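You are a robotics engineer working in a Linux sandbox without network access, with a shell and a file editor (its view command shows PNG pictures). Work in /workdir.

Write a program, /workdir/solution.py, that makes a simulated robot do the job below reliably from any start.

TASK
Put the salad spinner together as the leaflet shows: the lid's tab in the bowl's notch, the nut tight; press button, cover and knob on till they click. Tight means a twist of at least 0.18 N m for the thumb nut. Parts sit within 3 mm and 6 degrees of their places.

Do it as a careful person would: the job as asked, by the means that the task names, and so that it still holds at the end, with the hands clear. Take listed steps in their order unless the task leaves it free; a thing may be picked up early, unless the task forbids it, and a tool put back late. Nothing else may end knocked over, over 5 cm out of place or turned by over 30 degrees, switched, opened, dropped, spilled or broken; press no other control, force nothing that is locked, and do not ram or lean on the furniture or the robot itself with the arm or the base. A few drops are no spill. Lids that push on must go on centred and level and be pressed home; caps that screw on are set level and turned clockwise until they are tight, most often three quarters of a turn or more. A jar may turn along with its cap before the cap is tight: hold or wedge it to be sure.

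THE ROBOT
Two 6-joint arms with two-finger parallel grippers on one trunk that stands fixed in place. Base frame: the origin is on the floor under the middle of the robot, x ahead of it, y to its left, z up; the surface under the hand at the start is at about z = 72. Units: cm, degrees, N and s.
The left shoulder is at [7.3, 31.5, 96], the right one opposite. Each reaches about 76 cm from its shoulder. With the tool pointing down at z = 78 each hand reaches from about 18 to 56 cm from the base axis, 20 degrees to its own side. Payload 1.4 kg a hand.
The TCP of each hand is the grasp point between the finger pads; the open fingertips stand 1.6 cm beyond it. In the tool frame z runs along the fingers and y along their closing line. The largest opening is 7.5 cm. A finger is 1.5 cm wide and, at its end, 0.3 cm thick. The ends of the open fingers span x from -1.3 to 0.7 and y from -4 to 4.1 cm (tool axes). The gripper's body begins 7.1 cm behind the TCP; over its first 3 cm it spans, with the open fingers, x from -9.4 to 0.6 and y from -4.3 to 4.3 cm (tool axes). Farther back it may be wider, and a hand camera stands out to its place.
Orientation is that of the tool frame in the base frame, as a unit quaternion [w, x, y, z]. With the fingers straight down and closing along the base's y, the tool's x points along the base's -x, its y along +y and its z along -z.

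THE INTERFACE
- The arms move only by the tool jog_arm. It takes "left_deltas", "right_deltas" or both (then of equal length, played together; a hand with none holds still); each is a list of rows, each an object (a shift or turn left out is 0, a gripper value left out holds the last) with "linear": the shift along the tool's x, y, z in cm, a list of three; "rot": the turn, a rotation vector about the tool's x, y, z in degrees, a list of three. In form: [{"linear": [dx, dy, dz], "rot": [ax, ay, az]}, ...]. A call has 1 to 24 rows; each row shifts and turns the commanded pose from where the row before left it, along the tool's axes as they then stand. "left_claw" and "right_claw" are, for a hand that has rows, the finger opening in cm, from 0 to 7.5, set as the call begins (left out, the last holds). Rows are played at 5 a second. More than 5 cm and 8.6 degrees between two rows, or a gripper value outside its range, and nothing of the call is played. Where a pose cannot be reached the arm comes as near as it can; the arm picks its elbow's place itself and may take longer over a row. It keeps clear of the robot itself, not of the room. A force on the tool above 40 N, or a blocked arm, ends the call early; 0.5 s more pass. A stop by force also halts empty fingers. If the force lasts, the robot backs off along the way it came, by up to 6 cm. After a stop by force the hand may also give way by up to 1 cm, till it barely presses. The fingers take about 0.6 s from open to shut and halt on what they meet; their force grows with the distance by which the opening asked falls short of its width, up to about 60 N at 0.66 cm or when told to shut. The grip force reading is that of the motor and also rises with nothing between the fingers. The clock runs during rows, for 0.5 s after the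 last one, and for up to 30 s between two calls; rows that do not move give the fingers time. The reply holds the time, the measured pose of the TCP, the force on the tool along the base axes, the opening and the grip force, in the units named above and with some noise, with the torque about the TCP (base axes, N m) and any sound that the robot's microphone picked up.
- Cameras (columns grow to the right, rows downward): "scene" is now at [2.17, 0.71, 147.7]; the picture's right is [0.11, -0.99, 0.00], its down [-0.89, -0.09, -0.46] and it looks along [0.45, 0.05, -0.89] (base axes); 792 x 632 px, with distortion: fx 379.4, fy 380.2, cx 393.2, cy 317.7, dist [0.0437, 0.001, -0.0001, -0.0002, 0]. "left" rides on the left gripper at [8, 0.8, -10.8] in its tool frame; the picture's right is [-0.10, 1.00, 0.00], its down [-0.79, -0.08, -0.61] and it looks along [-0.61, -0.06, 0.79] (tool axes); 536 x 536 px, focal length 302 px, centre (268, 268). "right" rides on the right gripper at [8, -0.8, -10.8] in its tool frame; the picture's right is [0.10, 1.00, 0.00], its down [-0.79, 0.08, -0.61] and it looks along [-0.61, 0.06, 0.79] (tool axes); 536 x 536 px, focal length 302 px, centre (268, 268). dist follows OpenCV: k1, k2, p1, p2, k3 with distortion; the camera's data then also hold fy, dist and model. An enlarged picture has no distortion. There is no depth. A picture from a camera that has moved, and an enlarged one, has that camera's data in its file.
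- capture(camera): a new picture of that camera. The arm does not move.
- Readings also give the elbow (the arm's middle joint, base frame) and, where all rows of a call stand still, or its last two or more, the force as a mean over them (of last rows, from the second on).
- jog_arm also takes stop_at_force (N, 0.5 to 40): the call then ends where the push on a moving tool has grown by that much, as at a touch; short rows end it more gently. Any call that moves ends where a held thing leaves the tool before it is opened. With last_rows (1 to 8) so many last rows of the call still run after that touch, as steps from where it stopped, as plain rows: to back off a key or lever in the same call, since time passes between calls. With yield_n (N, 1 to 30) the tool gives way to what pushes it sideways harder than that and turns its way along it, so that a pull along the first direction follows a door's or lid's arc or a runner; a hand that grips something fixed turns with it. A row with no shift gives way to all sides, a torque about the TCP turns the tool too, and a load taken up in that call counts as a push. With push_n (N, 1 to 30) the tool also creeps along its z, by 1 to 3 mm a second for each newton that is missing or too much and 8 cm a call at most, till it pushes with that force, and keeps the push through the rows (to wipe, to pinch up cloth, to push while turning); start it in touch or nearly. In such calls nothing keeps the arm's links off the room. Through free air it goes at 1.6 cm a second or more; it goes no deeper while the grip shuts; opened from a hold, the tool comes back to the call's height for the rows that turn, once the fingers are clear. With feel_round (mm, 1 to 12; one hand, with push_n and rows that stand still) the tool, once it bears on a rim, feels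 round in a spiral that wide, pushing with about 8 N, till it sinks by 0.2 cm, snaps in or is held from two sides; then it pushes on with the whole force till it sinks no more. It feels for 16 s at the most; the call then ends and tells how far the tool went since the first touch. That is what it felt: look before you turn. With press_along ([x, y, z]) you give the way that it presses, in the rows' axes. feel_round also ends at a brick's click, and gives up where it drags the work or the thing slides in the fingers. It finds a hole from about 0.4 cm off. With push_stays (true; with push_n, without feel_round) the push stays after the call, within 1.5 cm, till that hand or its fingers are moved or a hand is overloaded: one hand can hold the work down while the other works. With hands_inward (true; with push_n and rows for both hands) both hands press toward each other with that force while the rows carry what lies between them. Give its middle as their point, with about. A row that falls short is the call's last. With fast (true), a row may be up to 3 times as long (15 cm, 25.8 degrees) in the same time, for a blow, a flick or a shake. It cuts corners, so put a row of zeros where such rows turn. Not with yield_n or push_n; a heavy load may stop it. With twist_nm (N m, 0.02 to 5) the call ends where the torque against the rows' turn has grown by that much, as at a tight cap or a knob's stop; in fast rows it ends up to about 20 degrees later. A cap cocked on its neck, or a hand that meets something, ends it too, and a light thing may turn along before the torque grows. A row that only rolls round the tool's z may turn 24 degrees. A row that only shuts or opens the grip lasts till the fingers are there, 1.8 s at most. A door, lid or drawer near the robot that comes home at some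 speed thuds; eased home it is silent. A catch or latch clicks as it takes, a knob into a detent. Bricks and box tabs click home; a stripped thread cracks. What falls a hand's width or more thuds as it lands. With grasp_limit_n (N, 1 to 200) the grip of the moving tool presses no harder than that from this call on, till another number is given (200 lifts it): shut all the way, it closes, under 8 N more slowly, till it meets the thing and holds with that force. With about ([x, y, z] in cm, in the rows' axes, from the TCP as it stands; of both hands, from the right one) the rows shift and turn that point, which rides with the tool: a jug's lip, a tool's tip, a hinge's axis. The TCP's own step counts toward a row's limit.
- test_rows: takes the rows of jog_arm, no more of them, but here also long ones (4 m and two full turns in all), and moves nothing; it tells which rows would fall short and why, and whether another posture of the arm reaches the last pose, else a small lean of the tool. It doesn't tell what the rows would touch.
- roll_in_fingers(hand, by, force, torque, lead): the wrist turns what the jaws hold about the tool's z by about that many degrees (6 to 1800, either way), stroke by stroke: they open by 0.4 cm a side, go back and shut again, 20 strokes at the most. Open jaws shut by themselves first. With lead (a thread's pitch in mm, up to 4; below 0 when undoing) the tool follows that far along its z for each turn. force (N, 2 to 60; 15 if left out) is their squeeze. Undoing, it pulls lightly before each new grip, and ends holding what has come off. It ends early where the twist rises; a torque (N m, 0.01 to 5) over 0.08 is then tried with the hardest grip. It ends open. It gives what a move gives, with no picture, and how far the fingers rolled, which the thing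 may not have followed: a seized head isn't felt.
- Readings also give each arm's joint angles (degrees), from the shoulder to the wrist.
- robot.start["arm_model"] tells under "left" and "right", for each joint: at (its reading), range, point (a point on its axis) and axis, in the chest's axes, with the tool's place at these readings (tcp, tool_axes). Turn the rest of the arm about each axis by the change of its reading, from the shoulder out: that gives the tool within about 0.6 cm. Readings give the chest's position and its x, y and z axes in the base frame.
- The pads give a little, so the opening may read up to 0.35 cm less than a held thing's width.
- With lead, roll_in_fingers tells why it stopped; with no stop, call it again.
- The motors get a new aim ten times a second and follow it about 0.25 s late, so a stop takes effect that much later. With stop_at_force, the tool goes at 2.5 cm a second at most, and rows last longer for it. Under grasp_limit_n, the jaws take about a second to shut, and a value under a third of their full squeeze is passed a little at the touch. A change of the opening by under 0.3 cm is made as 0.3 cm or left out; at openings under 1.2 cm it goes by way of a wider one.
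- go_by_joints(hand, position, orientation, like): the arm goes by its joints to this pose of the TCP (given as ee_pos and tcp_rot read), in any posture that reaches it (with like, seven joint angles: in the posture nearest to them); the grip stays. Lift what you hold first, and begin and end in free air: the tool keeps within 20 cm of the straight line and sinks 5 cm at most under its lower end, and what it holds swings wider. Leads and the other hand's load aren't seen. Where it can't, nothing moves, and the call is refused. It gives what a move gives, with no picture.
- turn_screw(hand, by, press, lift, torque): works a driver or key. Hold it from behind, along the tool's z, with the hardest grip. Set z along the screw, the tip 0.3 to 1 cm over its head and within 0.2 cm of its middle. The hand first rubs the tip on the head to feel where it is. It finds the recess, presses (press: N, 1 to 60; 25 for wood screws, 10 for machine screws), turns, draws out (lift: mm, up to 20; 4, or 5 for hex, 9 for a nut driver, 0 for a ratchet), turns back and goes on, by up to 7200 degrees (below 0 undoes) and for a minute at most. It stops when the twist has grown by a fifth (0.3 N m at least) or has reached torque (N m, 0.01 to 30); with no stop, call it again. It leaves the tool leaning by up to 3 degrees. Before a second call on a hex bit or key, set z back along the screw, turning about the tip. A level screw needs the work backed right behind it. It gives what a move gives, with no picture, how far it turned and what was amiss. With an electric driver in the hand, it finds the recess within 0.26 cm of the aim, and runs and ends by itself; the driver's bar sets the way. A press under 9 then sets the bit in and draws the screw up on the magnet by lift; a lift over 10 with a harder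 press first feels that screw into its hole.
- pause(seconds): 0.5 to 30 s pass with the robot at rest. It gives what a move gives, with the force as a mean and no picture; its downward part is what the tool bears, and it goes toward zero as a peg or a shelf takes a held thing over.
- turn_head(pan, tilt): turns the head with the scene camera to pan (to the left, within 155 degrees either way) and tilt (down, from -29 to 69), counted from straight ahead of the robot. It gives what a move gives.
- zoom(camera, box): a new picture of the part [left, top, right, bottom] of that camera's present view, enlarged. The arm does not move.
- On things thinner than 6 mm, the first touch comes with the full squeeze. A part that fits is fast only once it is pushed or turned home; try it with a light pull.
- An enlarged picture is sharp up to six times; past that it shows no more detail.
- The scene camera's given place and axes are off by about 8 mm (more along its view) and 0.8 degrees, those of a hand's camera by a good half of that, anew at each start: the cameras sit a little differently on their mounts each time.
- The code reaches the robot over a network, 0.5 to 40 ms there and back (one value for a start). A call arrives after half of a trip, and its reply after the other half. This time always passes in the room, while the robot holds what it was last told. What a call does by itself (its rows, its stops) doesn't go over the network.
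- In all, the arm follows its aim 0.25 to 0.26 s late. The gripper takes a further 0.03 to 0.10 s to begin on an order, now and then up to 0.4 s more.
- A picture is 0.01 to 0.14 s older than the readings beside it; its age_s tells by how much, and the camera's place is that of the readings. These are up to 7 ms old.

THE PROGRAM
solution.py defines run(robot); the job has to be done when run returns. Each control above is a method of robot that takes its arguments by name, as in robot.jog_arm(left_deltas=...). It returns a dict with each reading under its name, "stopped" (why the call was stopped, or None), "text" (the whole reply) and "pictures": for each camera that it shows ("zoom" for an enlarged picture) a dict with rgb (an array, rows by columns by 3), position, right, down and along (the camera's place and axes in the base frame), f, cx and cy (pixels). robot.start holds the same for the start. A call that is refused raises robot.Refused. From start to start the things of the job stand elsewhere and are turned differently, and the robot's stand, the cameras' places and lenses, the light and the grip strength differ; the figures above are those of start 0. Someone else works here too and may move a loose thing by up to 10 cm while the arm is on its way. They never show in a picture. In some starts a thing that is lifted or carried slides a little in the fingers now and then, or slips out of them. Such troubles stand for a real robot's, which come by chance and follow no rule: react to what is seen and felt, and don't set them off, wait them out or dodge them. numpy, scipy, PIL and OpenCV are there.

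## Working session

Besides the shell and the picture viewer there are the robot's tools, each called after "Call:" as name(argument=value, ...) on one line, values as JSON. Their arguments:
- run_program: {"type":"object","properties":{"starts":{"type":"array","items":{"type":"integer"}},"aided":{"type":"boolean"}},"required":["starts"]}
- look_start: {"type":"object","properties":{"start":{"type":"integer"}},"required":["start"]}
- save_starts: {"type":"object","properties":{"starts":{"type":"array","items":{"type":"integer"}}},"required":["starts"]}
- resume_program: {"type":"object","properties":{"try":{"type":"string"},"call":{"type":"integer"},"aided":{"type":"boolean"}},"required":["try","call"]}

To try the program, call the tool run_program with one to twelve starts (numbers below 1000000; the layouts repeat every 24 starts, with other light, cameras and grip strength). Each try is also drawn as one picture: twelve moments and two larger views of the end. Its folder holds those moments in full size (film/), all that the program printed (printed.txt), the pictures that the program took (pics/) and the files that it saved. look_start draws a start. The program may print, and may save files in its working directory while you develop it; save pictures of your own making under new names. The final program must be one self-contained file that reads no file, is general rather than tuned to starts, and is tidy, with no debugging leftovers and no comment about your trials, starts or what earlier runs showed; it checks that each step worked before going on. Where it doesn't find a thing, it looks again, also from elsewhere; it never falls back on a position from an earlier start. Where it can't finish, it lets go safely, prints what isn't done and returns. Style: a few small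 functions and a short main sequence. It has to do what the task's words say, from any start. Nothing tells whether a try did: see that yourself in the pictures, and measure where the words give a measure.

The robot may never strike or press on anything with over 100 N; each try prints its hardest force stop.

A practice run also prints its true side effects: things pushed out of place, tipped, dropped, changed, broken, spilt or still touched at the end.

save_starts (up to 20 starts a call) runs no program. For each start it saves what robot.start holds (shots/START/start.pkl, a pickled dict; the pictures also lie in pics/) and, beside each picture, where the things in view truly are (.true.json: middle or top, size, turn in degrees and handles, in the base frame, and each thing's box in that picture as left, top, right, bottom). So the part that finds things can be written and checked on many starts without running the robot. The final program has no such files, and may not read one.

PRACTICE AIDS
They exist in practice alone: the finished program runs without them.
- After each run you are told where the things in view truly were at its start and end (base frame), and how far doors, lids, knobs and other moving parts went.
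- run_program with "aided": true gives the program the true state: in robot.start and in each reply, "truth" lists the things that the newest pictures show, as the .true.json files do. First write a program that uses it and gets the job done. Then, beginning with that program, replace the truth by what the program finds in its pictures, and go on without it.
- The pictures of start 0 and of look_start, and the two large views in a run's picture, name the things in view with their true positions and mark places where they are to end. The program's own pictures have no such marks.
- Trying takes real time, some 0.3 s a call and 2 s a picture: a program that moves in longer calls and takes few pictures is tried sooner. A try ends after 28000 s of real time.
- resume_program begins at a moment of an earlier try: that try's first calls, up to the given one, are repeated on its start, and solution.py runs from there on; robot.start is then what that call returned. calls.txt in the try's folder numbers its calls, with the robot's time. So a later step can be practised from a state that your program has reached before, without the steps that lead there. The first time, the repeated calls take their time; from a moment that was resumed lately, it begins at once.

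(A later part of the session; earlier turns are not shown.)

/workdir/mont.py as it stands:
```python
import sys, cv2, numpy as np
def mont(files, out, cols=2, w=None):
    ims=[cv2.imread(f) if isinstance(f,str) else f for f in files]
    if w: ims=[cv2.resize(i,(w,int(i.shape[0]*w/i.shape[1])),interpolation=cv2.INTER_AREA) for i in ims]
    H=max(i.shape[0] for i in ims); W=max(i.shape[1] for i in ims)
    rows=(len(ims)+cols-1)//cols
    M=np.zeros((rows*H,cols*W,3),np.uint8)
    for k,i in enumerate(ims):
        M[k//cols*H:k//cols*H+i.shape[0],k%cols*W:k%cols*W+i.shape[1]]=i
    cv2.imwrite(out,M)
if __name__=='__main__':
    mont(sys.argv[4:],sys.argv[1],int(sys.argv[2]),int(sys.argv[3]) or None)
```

View /workdir/v/a.png

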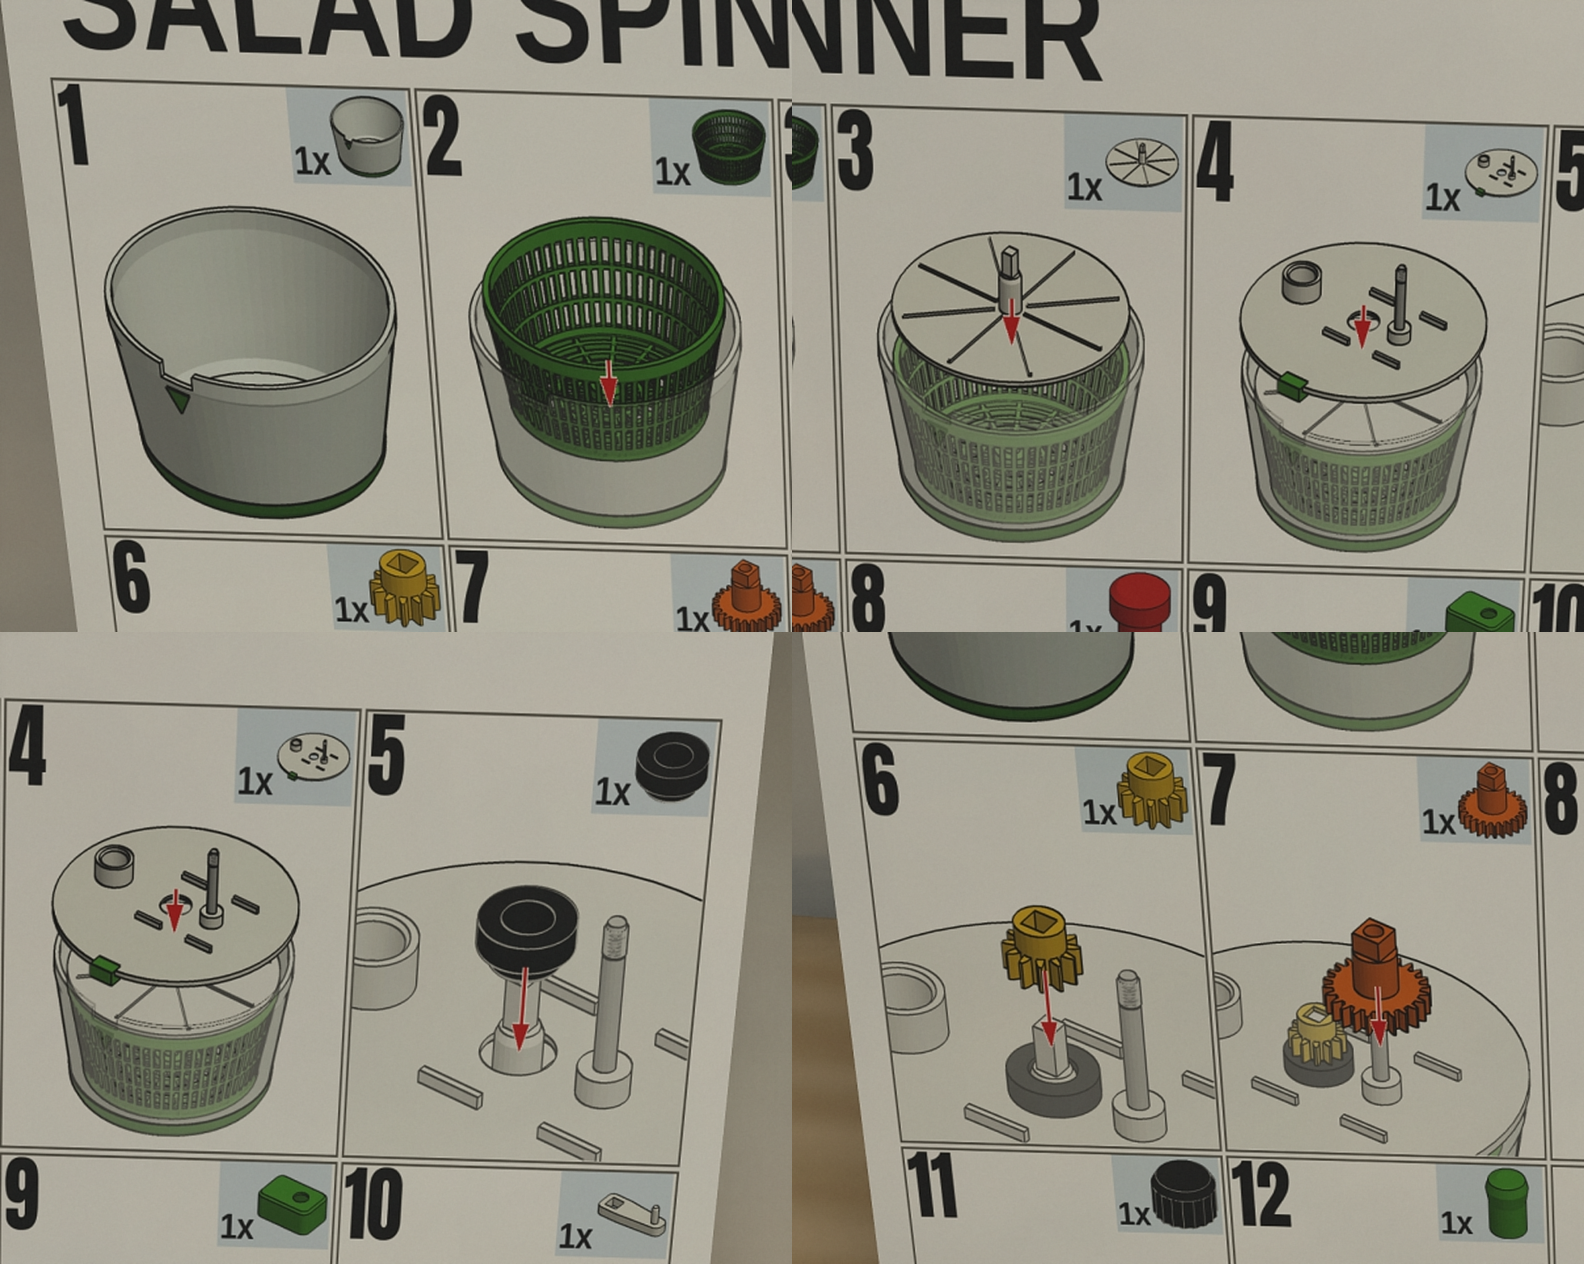

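View /workdir/v/b.png

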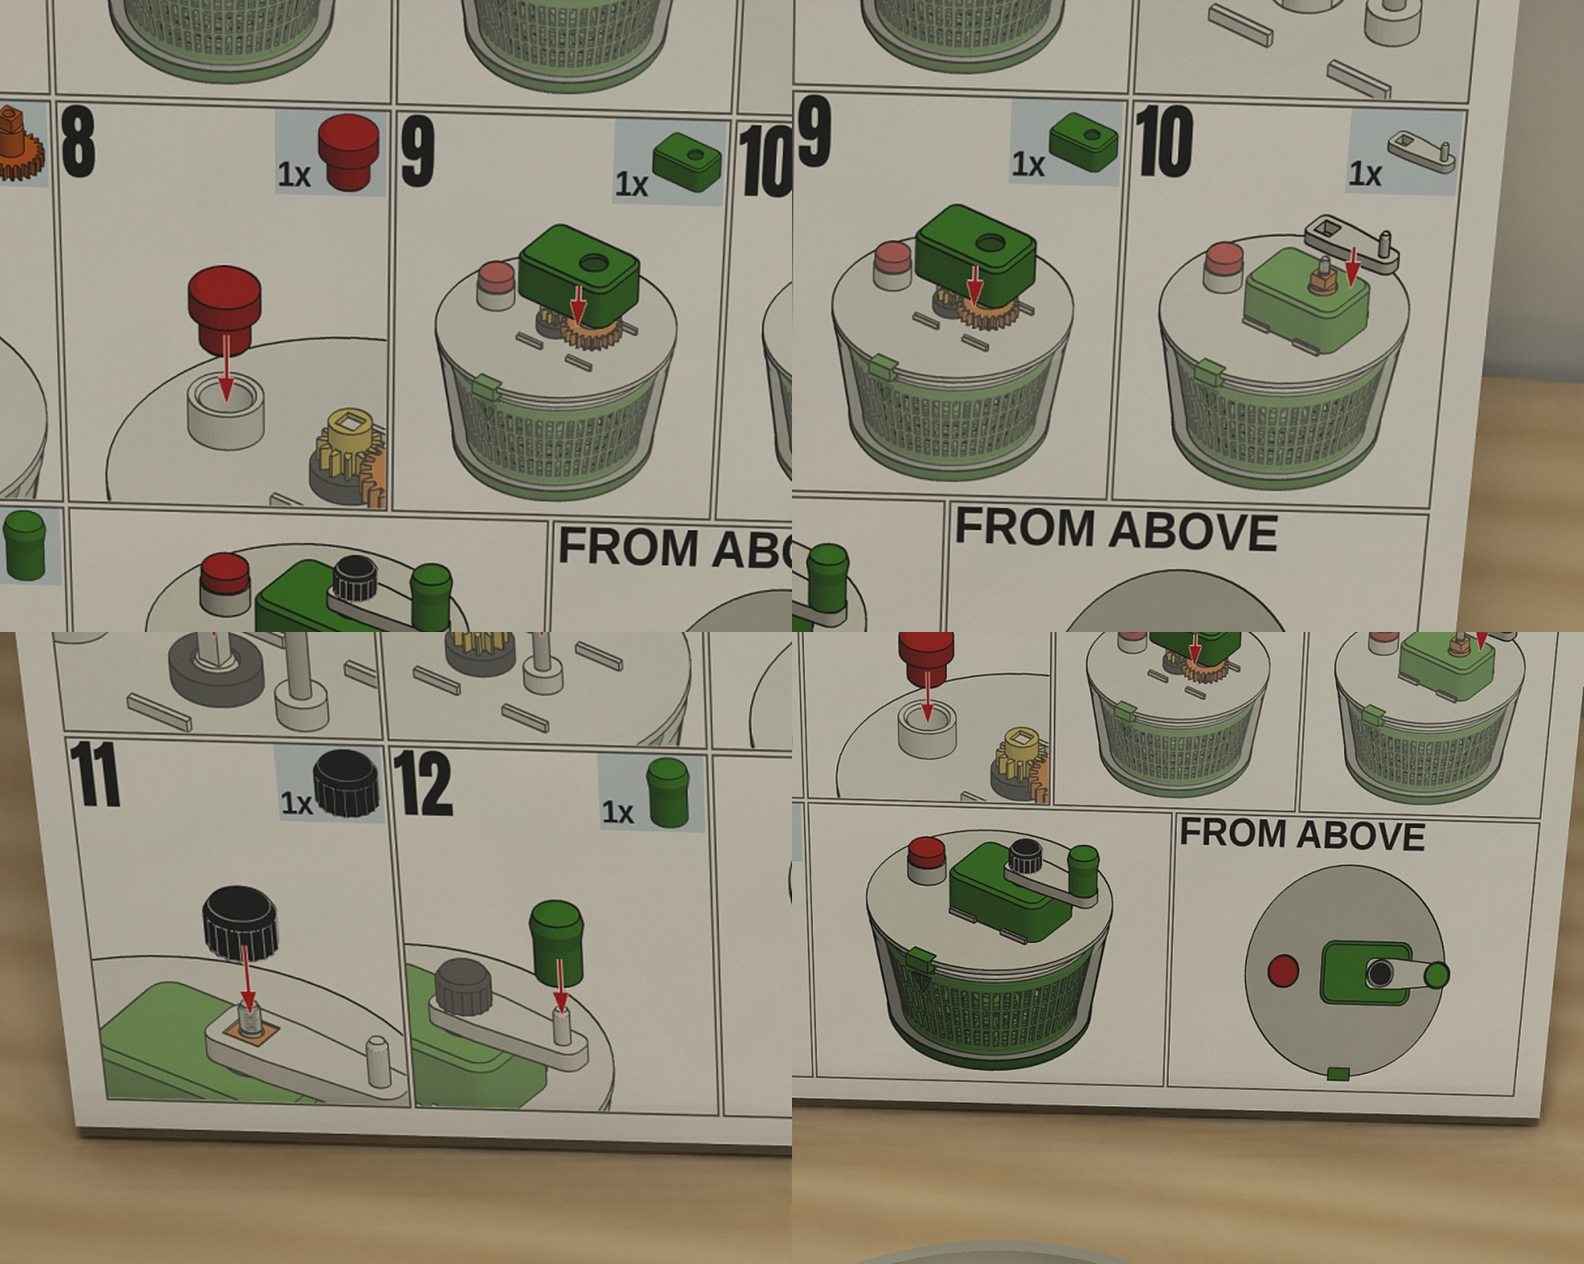

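View /workdir/v/c.png

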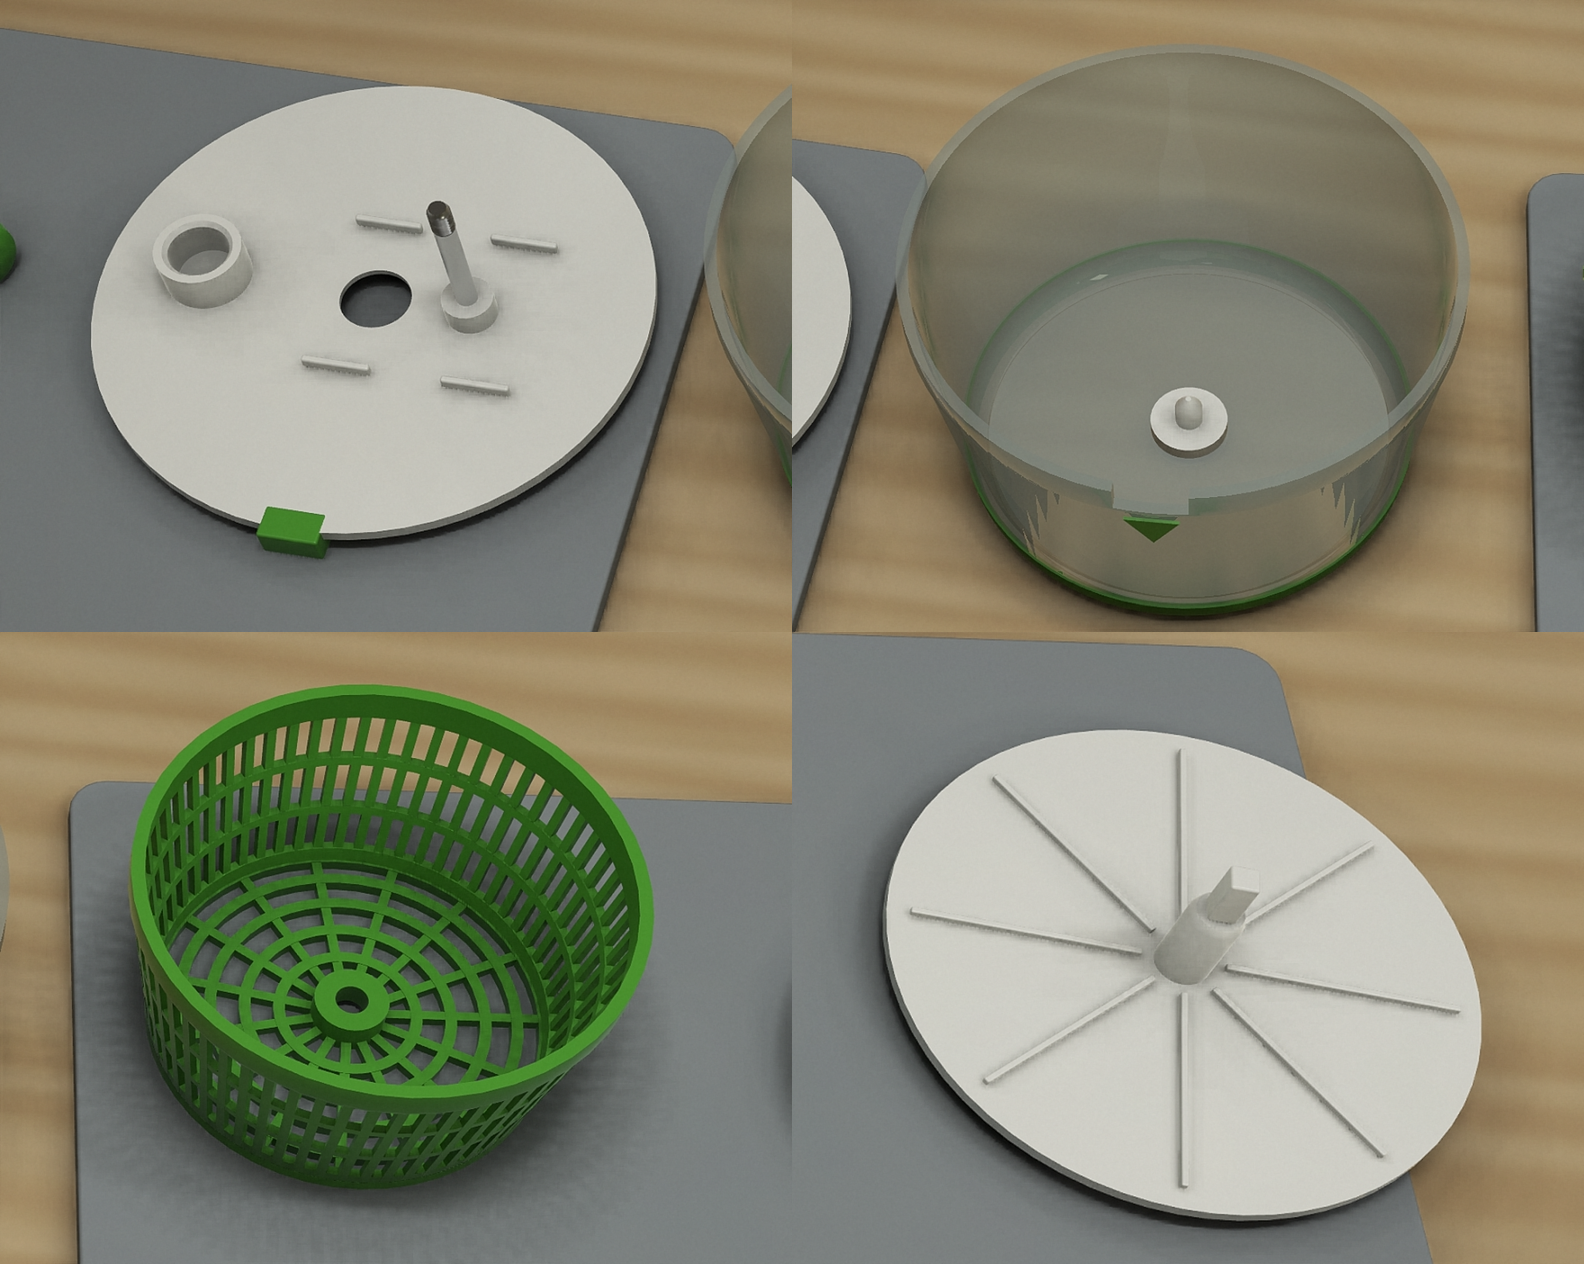

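View /workdir/v/d.png

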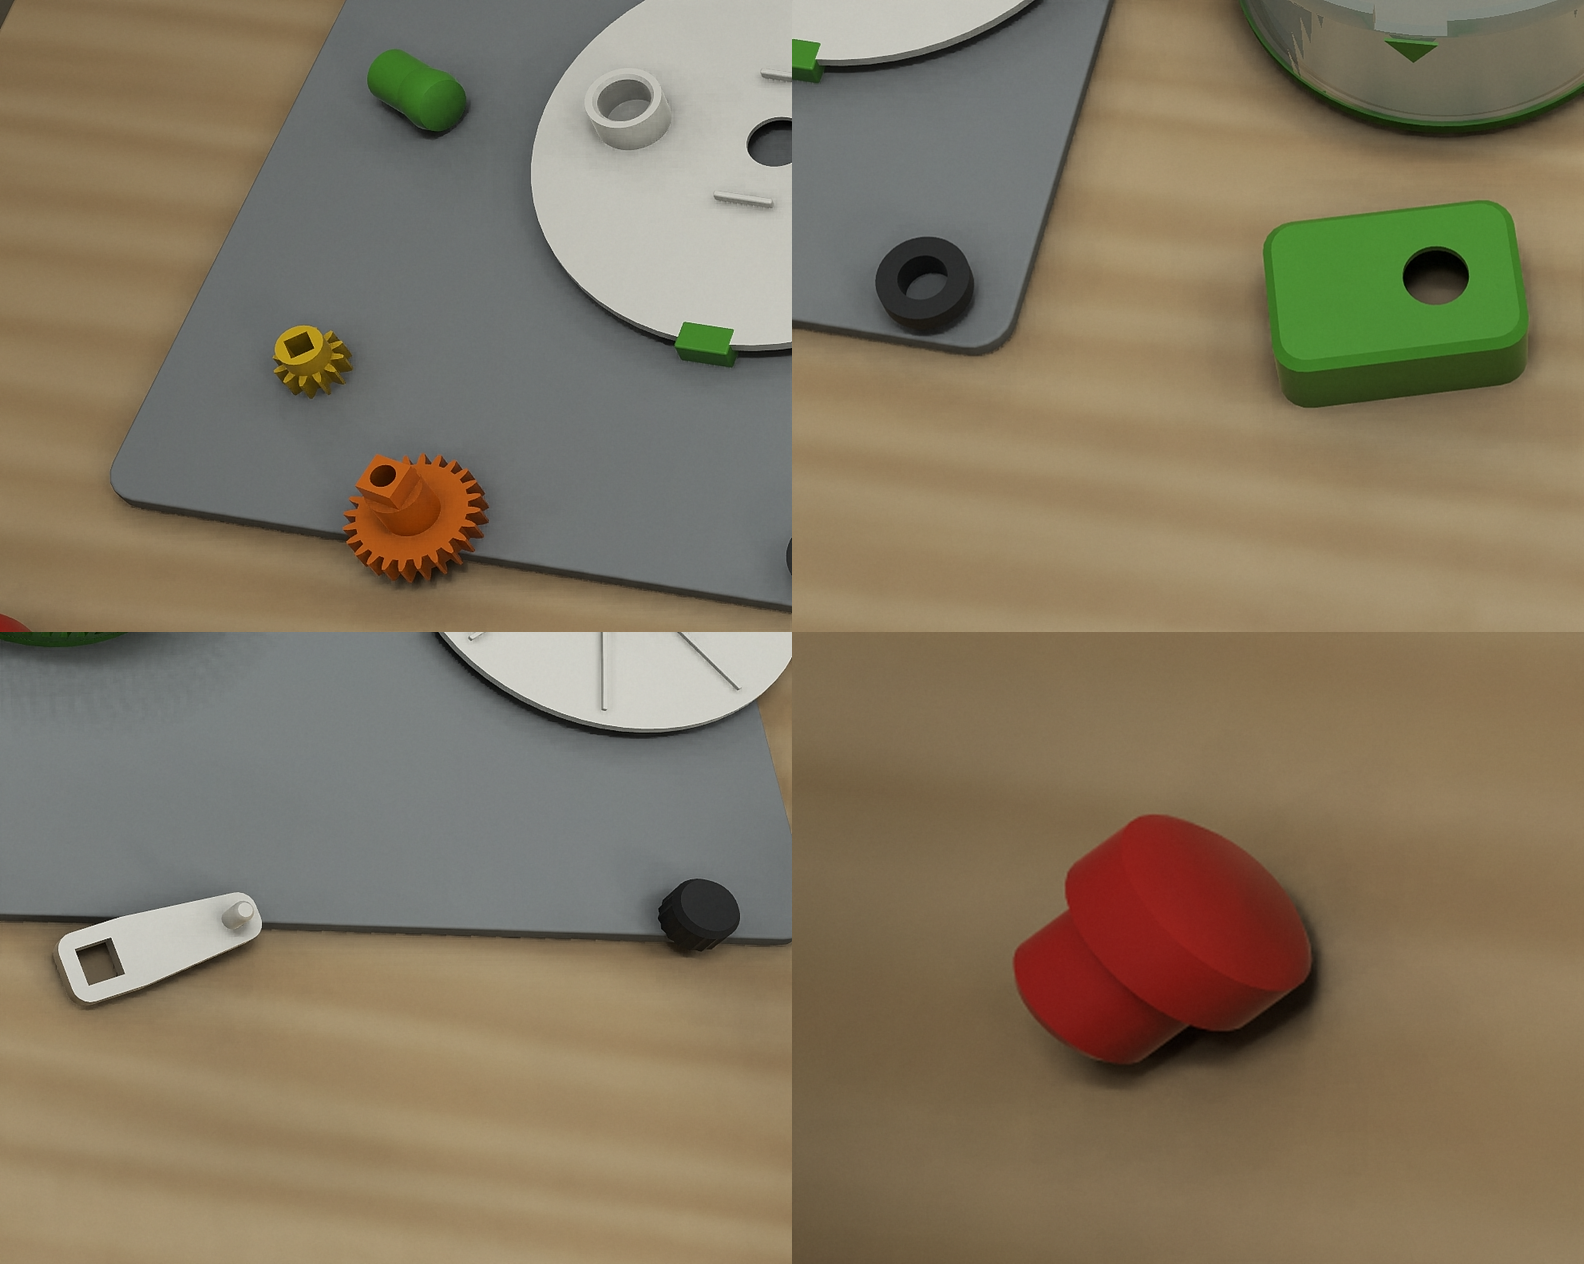

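```bash
cd /workdir; python3 - <<'EOF'
import json
from mont import mont
import cv2
T={}
for s in range(12):
    t=json.load(open(f'shots/{s}/pics/000_scene.true.json'))['things']
    for x in t: T.setdefault(x['name'],[]).append((s,x))
for n,l in T.items():
    print(n, set(tuple(x['size']) for s,x in l))
    print('   ',' | '.join(f"{s}:{x['centre'][0]:.0f},{x['centre'][1]:.0f},{x['centre'][2]:.1f} y{x['yaw']:.0f} t{x['tilt']}" for s,x in l))
mont([cv2.imread(f'shots/{s}/pics/000_scene.png')[0:440] for s in range(1,12)],'v/a.png',3,640)
EOF
```

```text
spinner basket {(16.9, 16.9, 7.4)}
    0:58,-14,76.5 y-86 t0 | 1:55,-20,76.5 y-90 t0 | 2:55,-19,76.5 y-89 t0 | 3:56,-25,76.5 y-88 t0 | 4:58,-29,76.5 y-92 t0 | 5:57,-18,76.5 y-90 t0 | 6:57,-24,76.5 y-87 t0 | 7:57,-33,76.5 y-90 t0 | 8:57,-33,76.5 y-88 t0 | 9:60,-15,76.5 y-91 t0 | 10:55,-23,76.5 y-91 t0 | 11:60,-25,76.5 y95 t0
drive plate {(16.9, 16.9, 4.9)}
    0:58,-38,75.2 y83 t0 | 1:61,-41,75.2 y12 t0 | 2:61,-42,75.2 y-135 t0 | 3:58,-47,75.2 y20 t0 | 4:61,-51,75.2 y43 t0 | 5:55,-43,75.2 y14 t0 | 6:59,-46,75.2 y-112 t0 | 7:54,-53,75.2 y2 t0 | 8:67,-57,75.2 y60 t0 | 9:63,-37,75.2 y72 t0 | 10:63,-44,75.2 y155 t0 | 11:64,-46,75.2 y-162 t0
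spinner lid {(19.4, 19.8, 6.5)}
    0:56,30,76.0 y-94 t0 | 1:56,27,76.0 y-91 t0 | 2:58,27,76.0 y-87 t0 | 3:57,23,76.0 y-87 t0 | 4:57,18,76.0 y-83 t0 | 5:57,26,76.0 y-90 t0 | 6:57,20,76.0 y-90 t0 | 7:58,16,76.0 y-88 t0 | 8:61,10,76.0 y-2 t0 | 9:57,30,76.0 y-87 t0 | 10:56,20,76.0 y-89 t0 | 11:58,20,76.0 y-88 t0
bearing bush {(3.2, 3.2, 1.4)}
    0:38,24,73.5 y130 t0 | 1:40,21,73.5 y5 t0 | 2:38,30,73.1 y-29 t31 | 3:46,42,73.5 y64 t0 | 4:40,11,73.5 y-11 t0 | 5:37,25,73.2 y-50 t35 | 6:43,15,73.5 y-133 t0 | 7:41,6,73.5 y-76 t0 | 8:41,22,73.5 y117 t0 | 9:39,23,73.5 y-177 t0 | 10:36,12,73.1 y132 t31 | 11:37,14,72.7 y-71 t0
small gear {(2.6, 2.6, 1.7)}
    0:45,46,73.6 y-143 t0 | 1:39,29,73.6 y3 t0 | 2:38,20,73.3 y-87 t23 | 3:36,34,73.3 y135 t25 | 4:39,31,73.6 y14 t0 | 5:40,47,73.3 y-159 t28 | 6:45,42,73.3 y-172 t27 | 7:44,13,73.6 y-85 t0 | 8:40,5,73.6 y166 t0 | 9:44,51,73.3 y-127 t28 | 10:43,19,73.6 y121 t0 | 11:41,19,73.6 y97 t0
large gear {(4.9, 4.9, 3.5)}
    0:39,40,74.6 y-15 t0 | 1:37,36,74.6 y102 t0 | 2:37,46,74.3 y8 t16 | 3:40,22,74.6 y24 t0 | 4:39,22,74.6 y-100 t0 | 5:36,37,74.3 y-46 t15 | 6:36,31,74.3 y-15 t13 | 7:42,23,74.6 y-88 t0 | 8:39,29,74.6 y74 t0 | 9:37,46,74.4 y-20 t19 | 10:40,30,74.6 y-91 t0 | 11:43,27,74.6 y-88 t0
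crank arm {(8.0, 2.8, 2.6)}
    0:38,-19,73.8 y-67 t13 | 1:39,-26,74.1 y97 t0 | 2:40,-26,74.1 y146 t0 | 3:39,-36,74.1 y81 t0 | 4:38,-34,73.8 y-88 t23 | 5:37,-44,73.9 y75 t19 | 6:41,-38,74.1 y-18 t0 | 7:40,-38,74.1 y-49 t0 | 8:38,-41,74.1 y-40 t0 | 9:39,-41,74.1 y64 t0 | 10:39,-23,74.1 y142 t0 | 11:37,-34,74.1 y69 t0
brake button {(2.8, 2.8, 2.5)}
    0:31,53,73.2 y22 t73 | 1:40,47,74.0 y83 t0 | 2:44,44,74.0 y-34 t0 | 3:37,42,73.2 y145 t0 | 4:46,34,74.0 y62 t0 | 5:58,48,73.2 y22 t0 | 6:46,36,74.0 y99 t0 | 7:46,32,74.0 y-86 t0 | 8:47,25,74.0 y-72 t0 | 9:44,29,74.0 y161 t0 | 10:43,46,73.2 y43 t180 | 11:44,38,74.0 y-119 t0
gear cover {(8.7, 5.8, 3.2)}
    0:39,8,73.6 y-77 t0 | 1:35,-2,73.6 y-58 t0 | 2:36,7,73.6 y134 t0 | 3:37,-3,73.6 y122 t0 | 4:43,-23,74.4 y-6 t0 | 5:37,3,73.6 y-53 t0 | 6:36,-20,74.2 y-34 t7 | 7:35,-25,74.0 y51 t8 | 8:37,-14,73.6 y-62 t0 | 9:38,13,73.6 y-73 t0 | 10:35,-12,74.0 y4 t7 | 11:40,-21,74.4 y126 t0
thumb nut {(2.6, 2.6, 1.5)}
    0:41,-40,73.5 y-150 t0 | 1:37,-39,73.5 y119 t0 | 2:37,-43,73.5 y-26 t0 | 3:40,-53,73.5 y15 t0 | 4:37,-56,72.7 y-163 t0 | 5:41,-31,73.5 y-124 t0 | 6:37,-45,72.7 y158 t0 | 7:37,-56,73.3 y-63 t32 | 8:40,-58,73.5 y-137 t0 | 9:42,-33,73.5 y-89 t0 | 10:36,-39,73.5 y-36 t0 | 11:38,-50,73.5 y-105 t0
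crank knob {(2.5, 2.5, 3.3)}
    0:57,45,74.0 y139 t85 | 2:52,40,74.0 y47 t86 | 4:56,37,74.0 y167 t87 | 5:58,43,74.0 y15 t87 | 6:50,34,74.0 y77 t85 | 7:64,30,74.0 y-133 t87 | 8:64,24,74.0 y144 t87 | 9:56,46,74.0 y90 t85 | 10:62,34,74.0 y73 t85 | 11:56,40,73.9 y-145 t87
right drying board {(38.6, 29.6, 0.8)}
    0:54,-24,72.4 y-86 t0 | 1:51,-30,72.4 y-90 t0 | 2:51,-29,72.4 y-89 t0 | 3:52,-35,72.4 y-88 t0 | 4:54,-39,72.4 y-92 t0 | 5:52,-28,72.4 y-90 t0 | 6:54,-34,72.4 y-87 t0 | 7:52,-43,72.4 y-90 t0 | 9:52,-24,72.4 y-89 t0 | 10:50,-33,72.4 y-91 t0 | 11:52,-36,72.4 y-89 t0
left drying board {(30.6, 29.6, 0.8)}
    0:52,36,72.4 y-94 t0 | 1:52,32,72.4 y-91 t0 | 2:54,32,72.4 y-87 t0 | 3:53,28,72.4 y-81 t0 | 4:52,23,72.4 y-83 t0 | 5:52,30,72.4 y-90 t0 | 6:52,26,72.4 y-90 t0 | 7:54,21,72.4 y-88 t0 | 9:53,35,72.4 y-87 t0 | 10:52,25,72.4 y-89 t0 | 11:54,25,72.4 y-88 t0
spinner bowl {(18.8, 18.8, 9.8)}
    1:55,3,76.9 y-90 t0 | 2:55,3,76.9 y-90 t0 | 3:55,-2,76.9 y-90 t0 | 4:55,-7,76.9 y-90 t0 | 5:55,3,76.9 y-90 t0 | 6:55,-2,76.9 y-90 t0 | 7:55,-12,76.9 y-90 t0 | 8:55,-12,76.9 y-90 t0 | 9:55,8,76.9 y-90 t0
```

View /workdir/v/a.png

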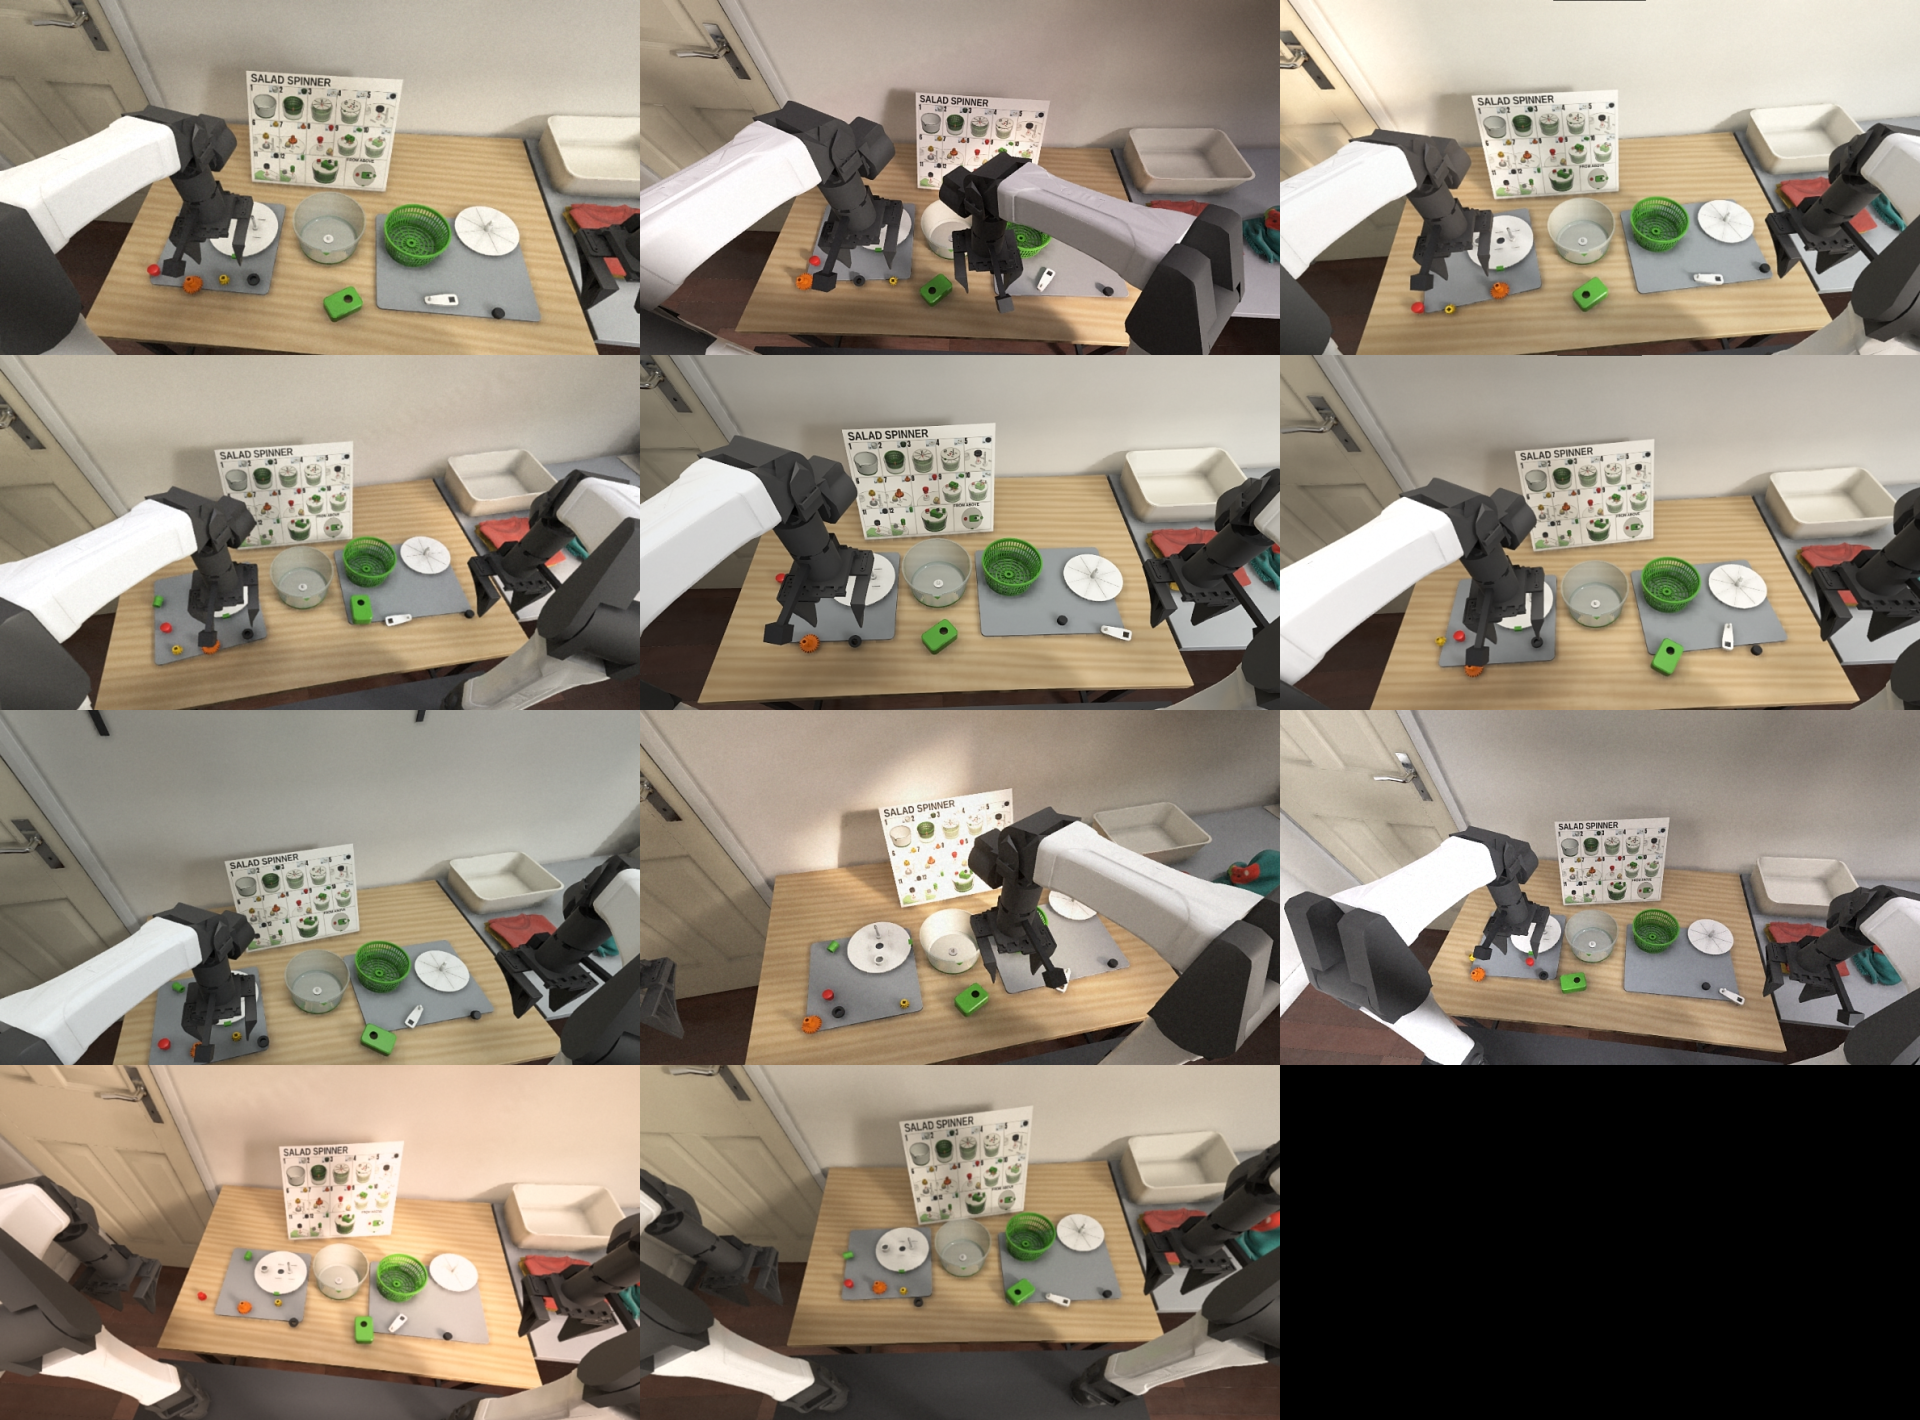

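Call:
save_starts(starts=[12,13,14,15,16,17,18,19,20,21,22,23,24,25,26,27,28,29,30,31])

```text
shots/12: start.pkl, pics/000_scene.true.json, pics/000_right.true.json, pics/000_left.true.json
shots/13: start.pkl, pics/000_scene.true.json, pics/000_right.true.json, pics/000_left.true.json
shots/14: start.pkl, pics/000_scene.true.json, pics/000_right.true.json, pics/000_left.true.json
shots/15: start.pkl, pics/000_scene.true.json, pics/000_right.true.json, pics/000_left.true.json
shots/16: start.pkl, pics/000_scene.true.json, pics/000_right.true.json, pics/000_left.true.json
shots/17: start.pkl, pics/000_scene.true.json, pics/000_right.true.json, pics/000_left.true.json
shots/18: start.pkl, pics/000_scene.true.json, pics/000_right.true.json, pics/000_left.true.json
shots/19: start.pkl, pics/000_scene.true.json, pics/000_right.true.json, pics/000_left.true.json
shots/20: start.pkl, pics/000_scene.true.json, pics/000_right.true.json, pics/000_left.true.json
shots/21: start.pkl, pics/000_scene.true.json, pics/000_right.true.json, pics/000_left.true.json
shots/22: start.pkl, pics/000_scene.true.json, pics/000_right.true.json, pics/000_left.true.json
shots/23: start.pkl, pics/000_scene.true.json, pics/000_right.true.json, pics/000_left.true.json
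shots/24: start.pkl, pics/000_scene.true.json, pics/000_right.true.json, pics/000_left.true.json
shots/25: start.pkl, pics/000_scene.true.json, pics/000_right.true.json, pics/000_left.true.json
shots/26: start.pkl, pics/000_scene.true.json, pics/000_right.true.json, pics/000_left.true.json
shots/27: start.pkl, pics/000_scene.true.json, pics/000_right.true.json, pics/000_left.true.json
shots/28: start.pkl, pics/000_scene.true.json, pics/000_right.true.json, pics/000_left.true.json
shots/29: start.pkl, pics/000_scene.true.json, pics/000_right.true.json, pics/000_left.true.json
shots/30: start.pkl, pics/000_scene.true.json, pics/000_right.true.json, pics/000_left.true.json
shots/31: start.pkl, pics/000_scene.true.json, pics/000_right.true.json, pics/000_left.true.json
```

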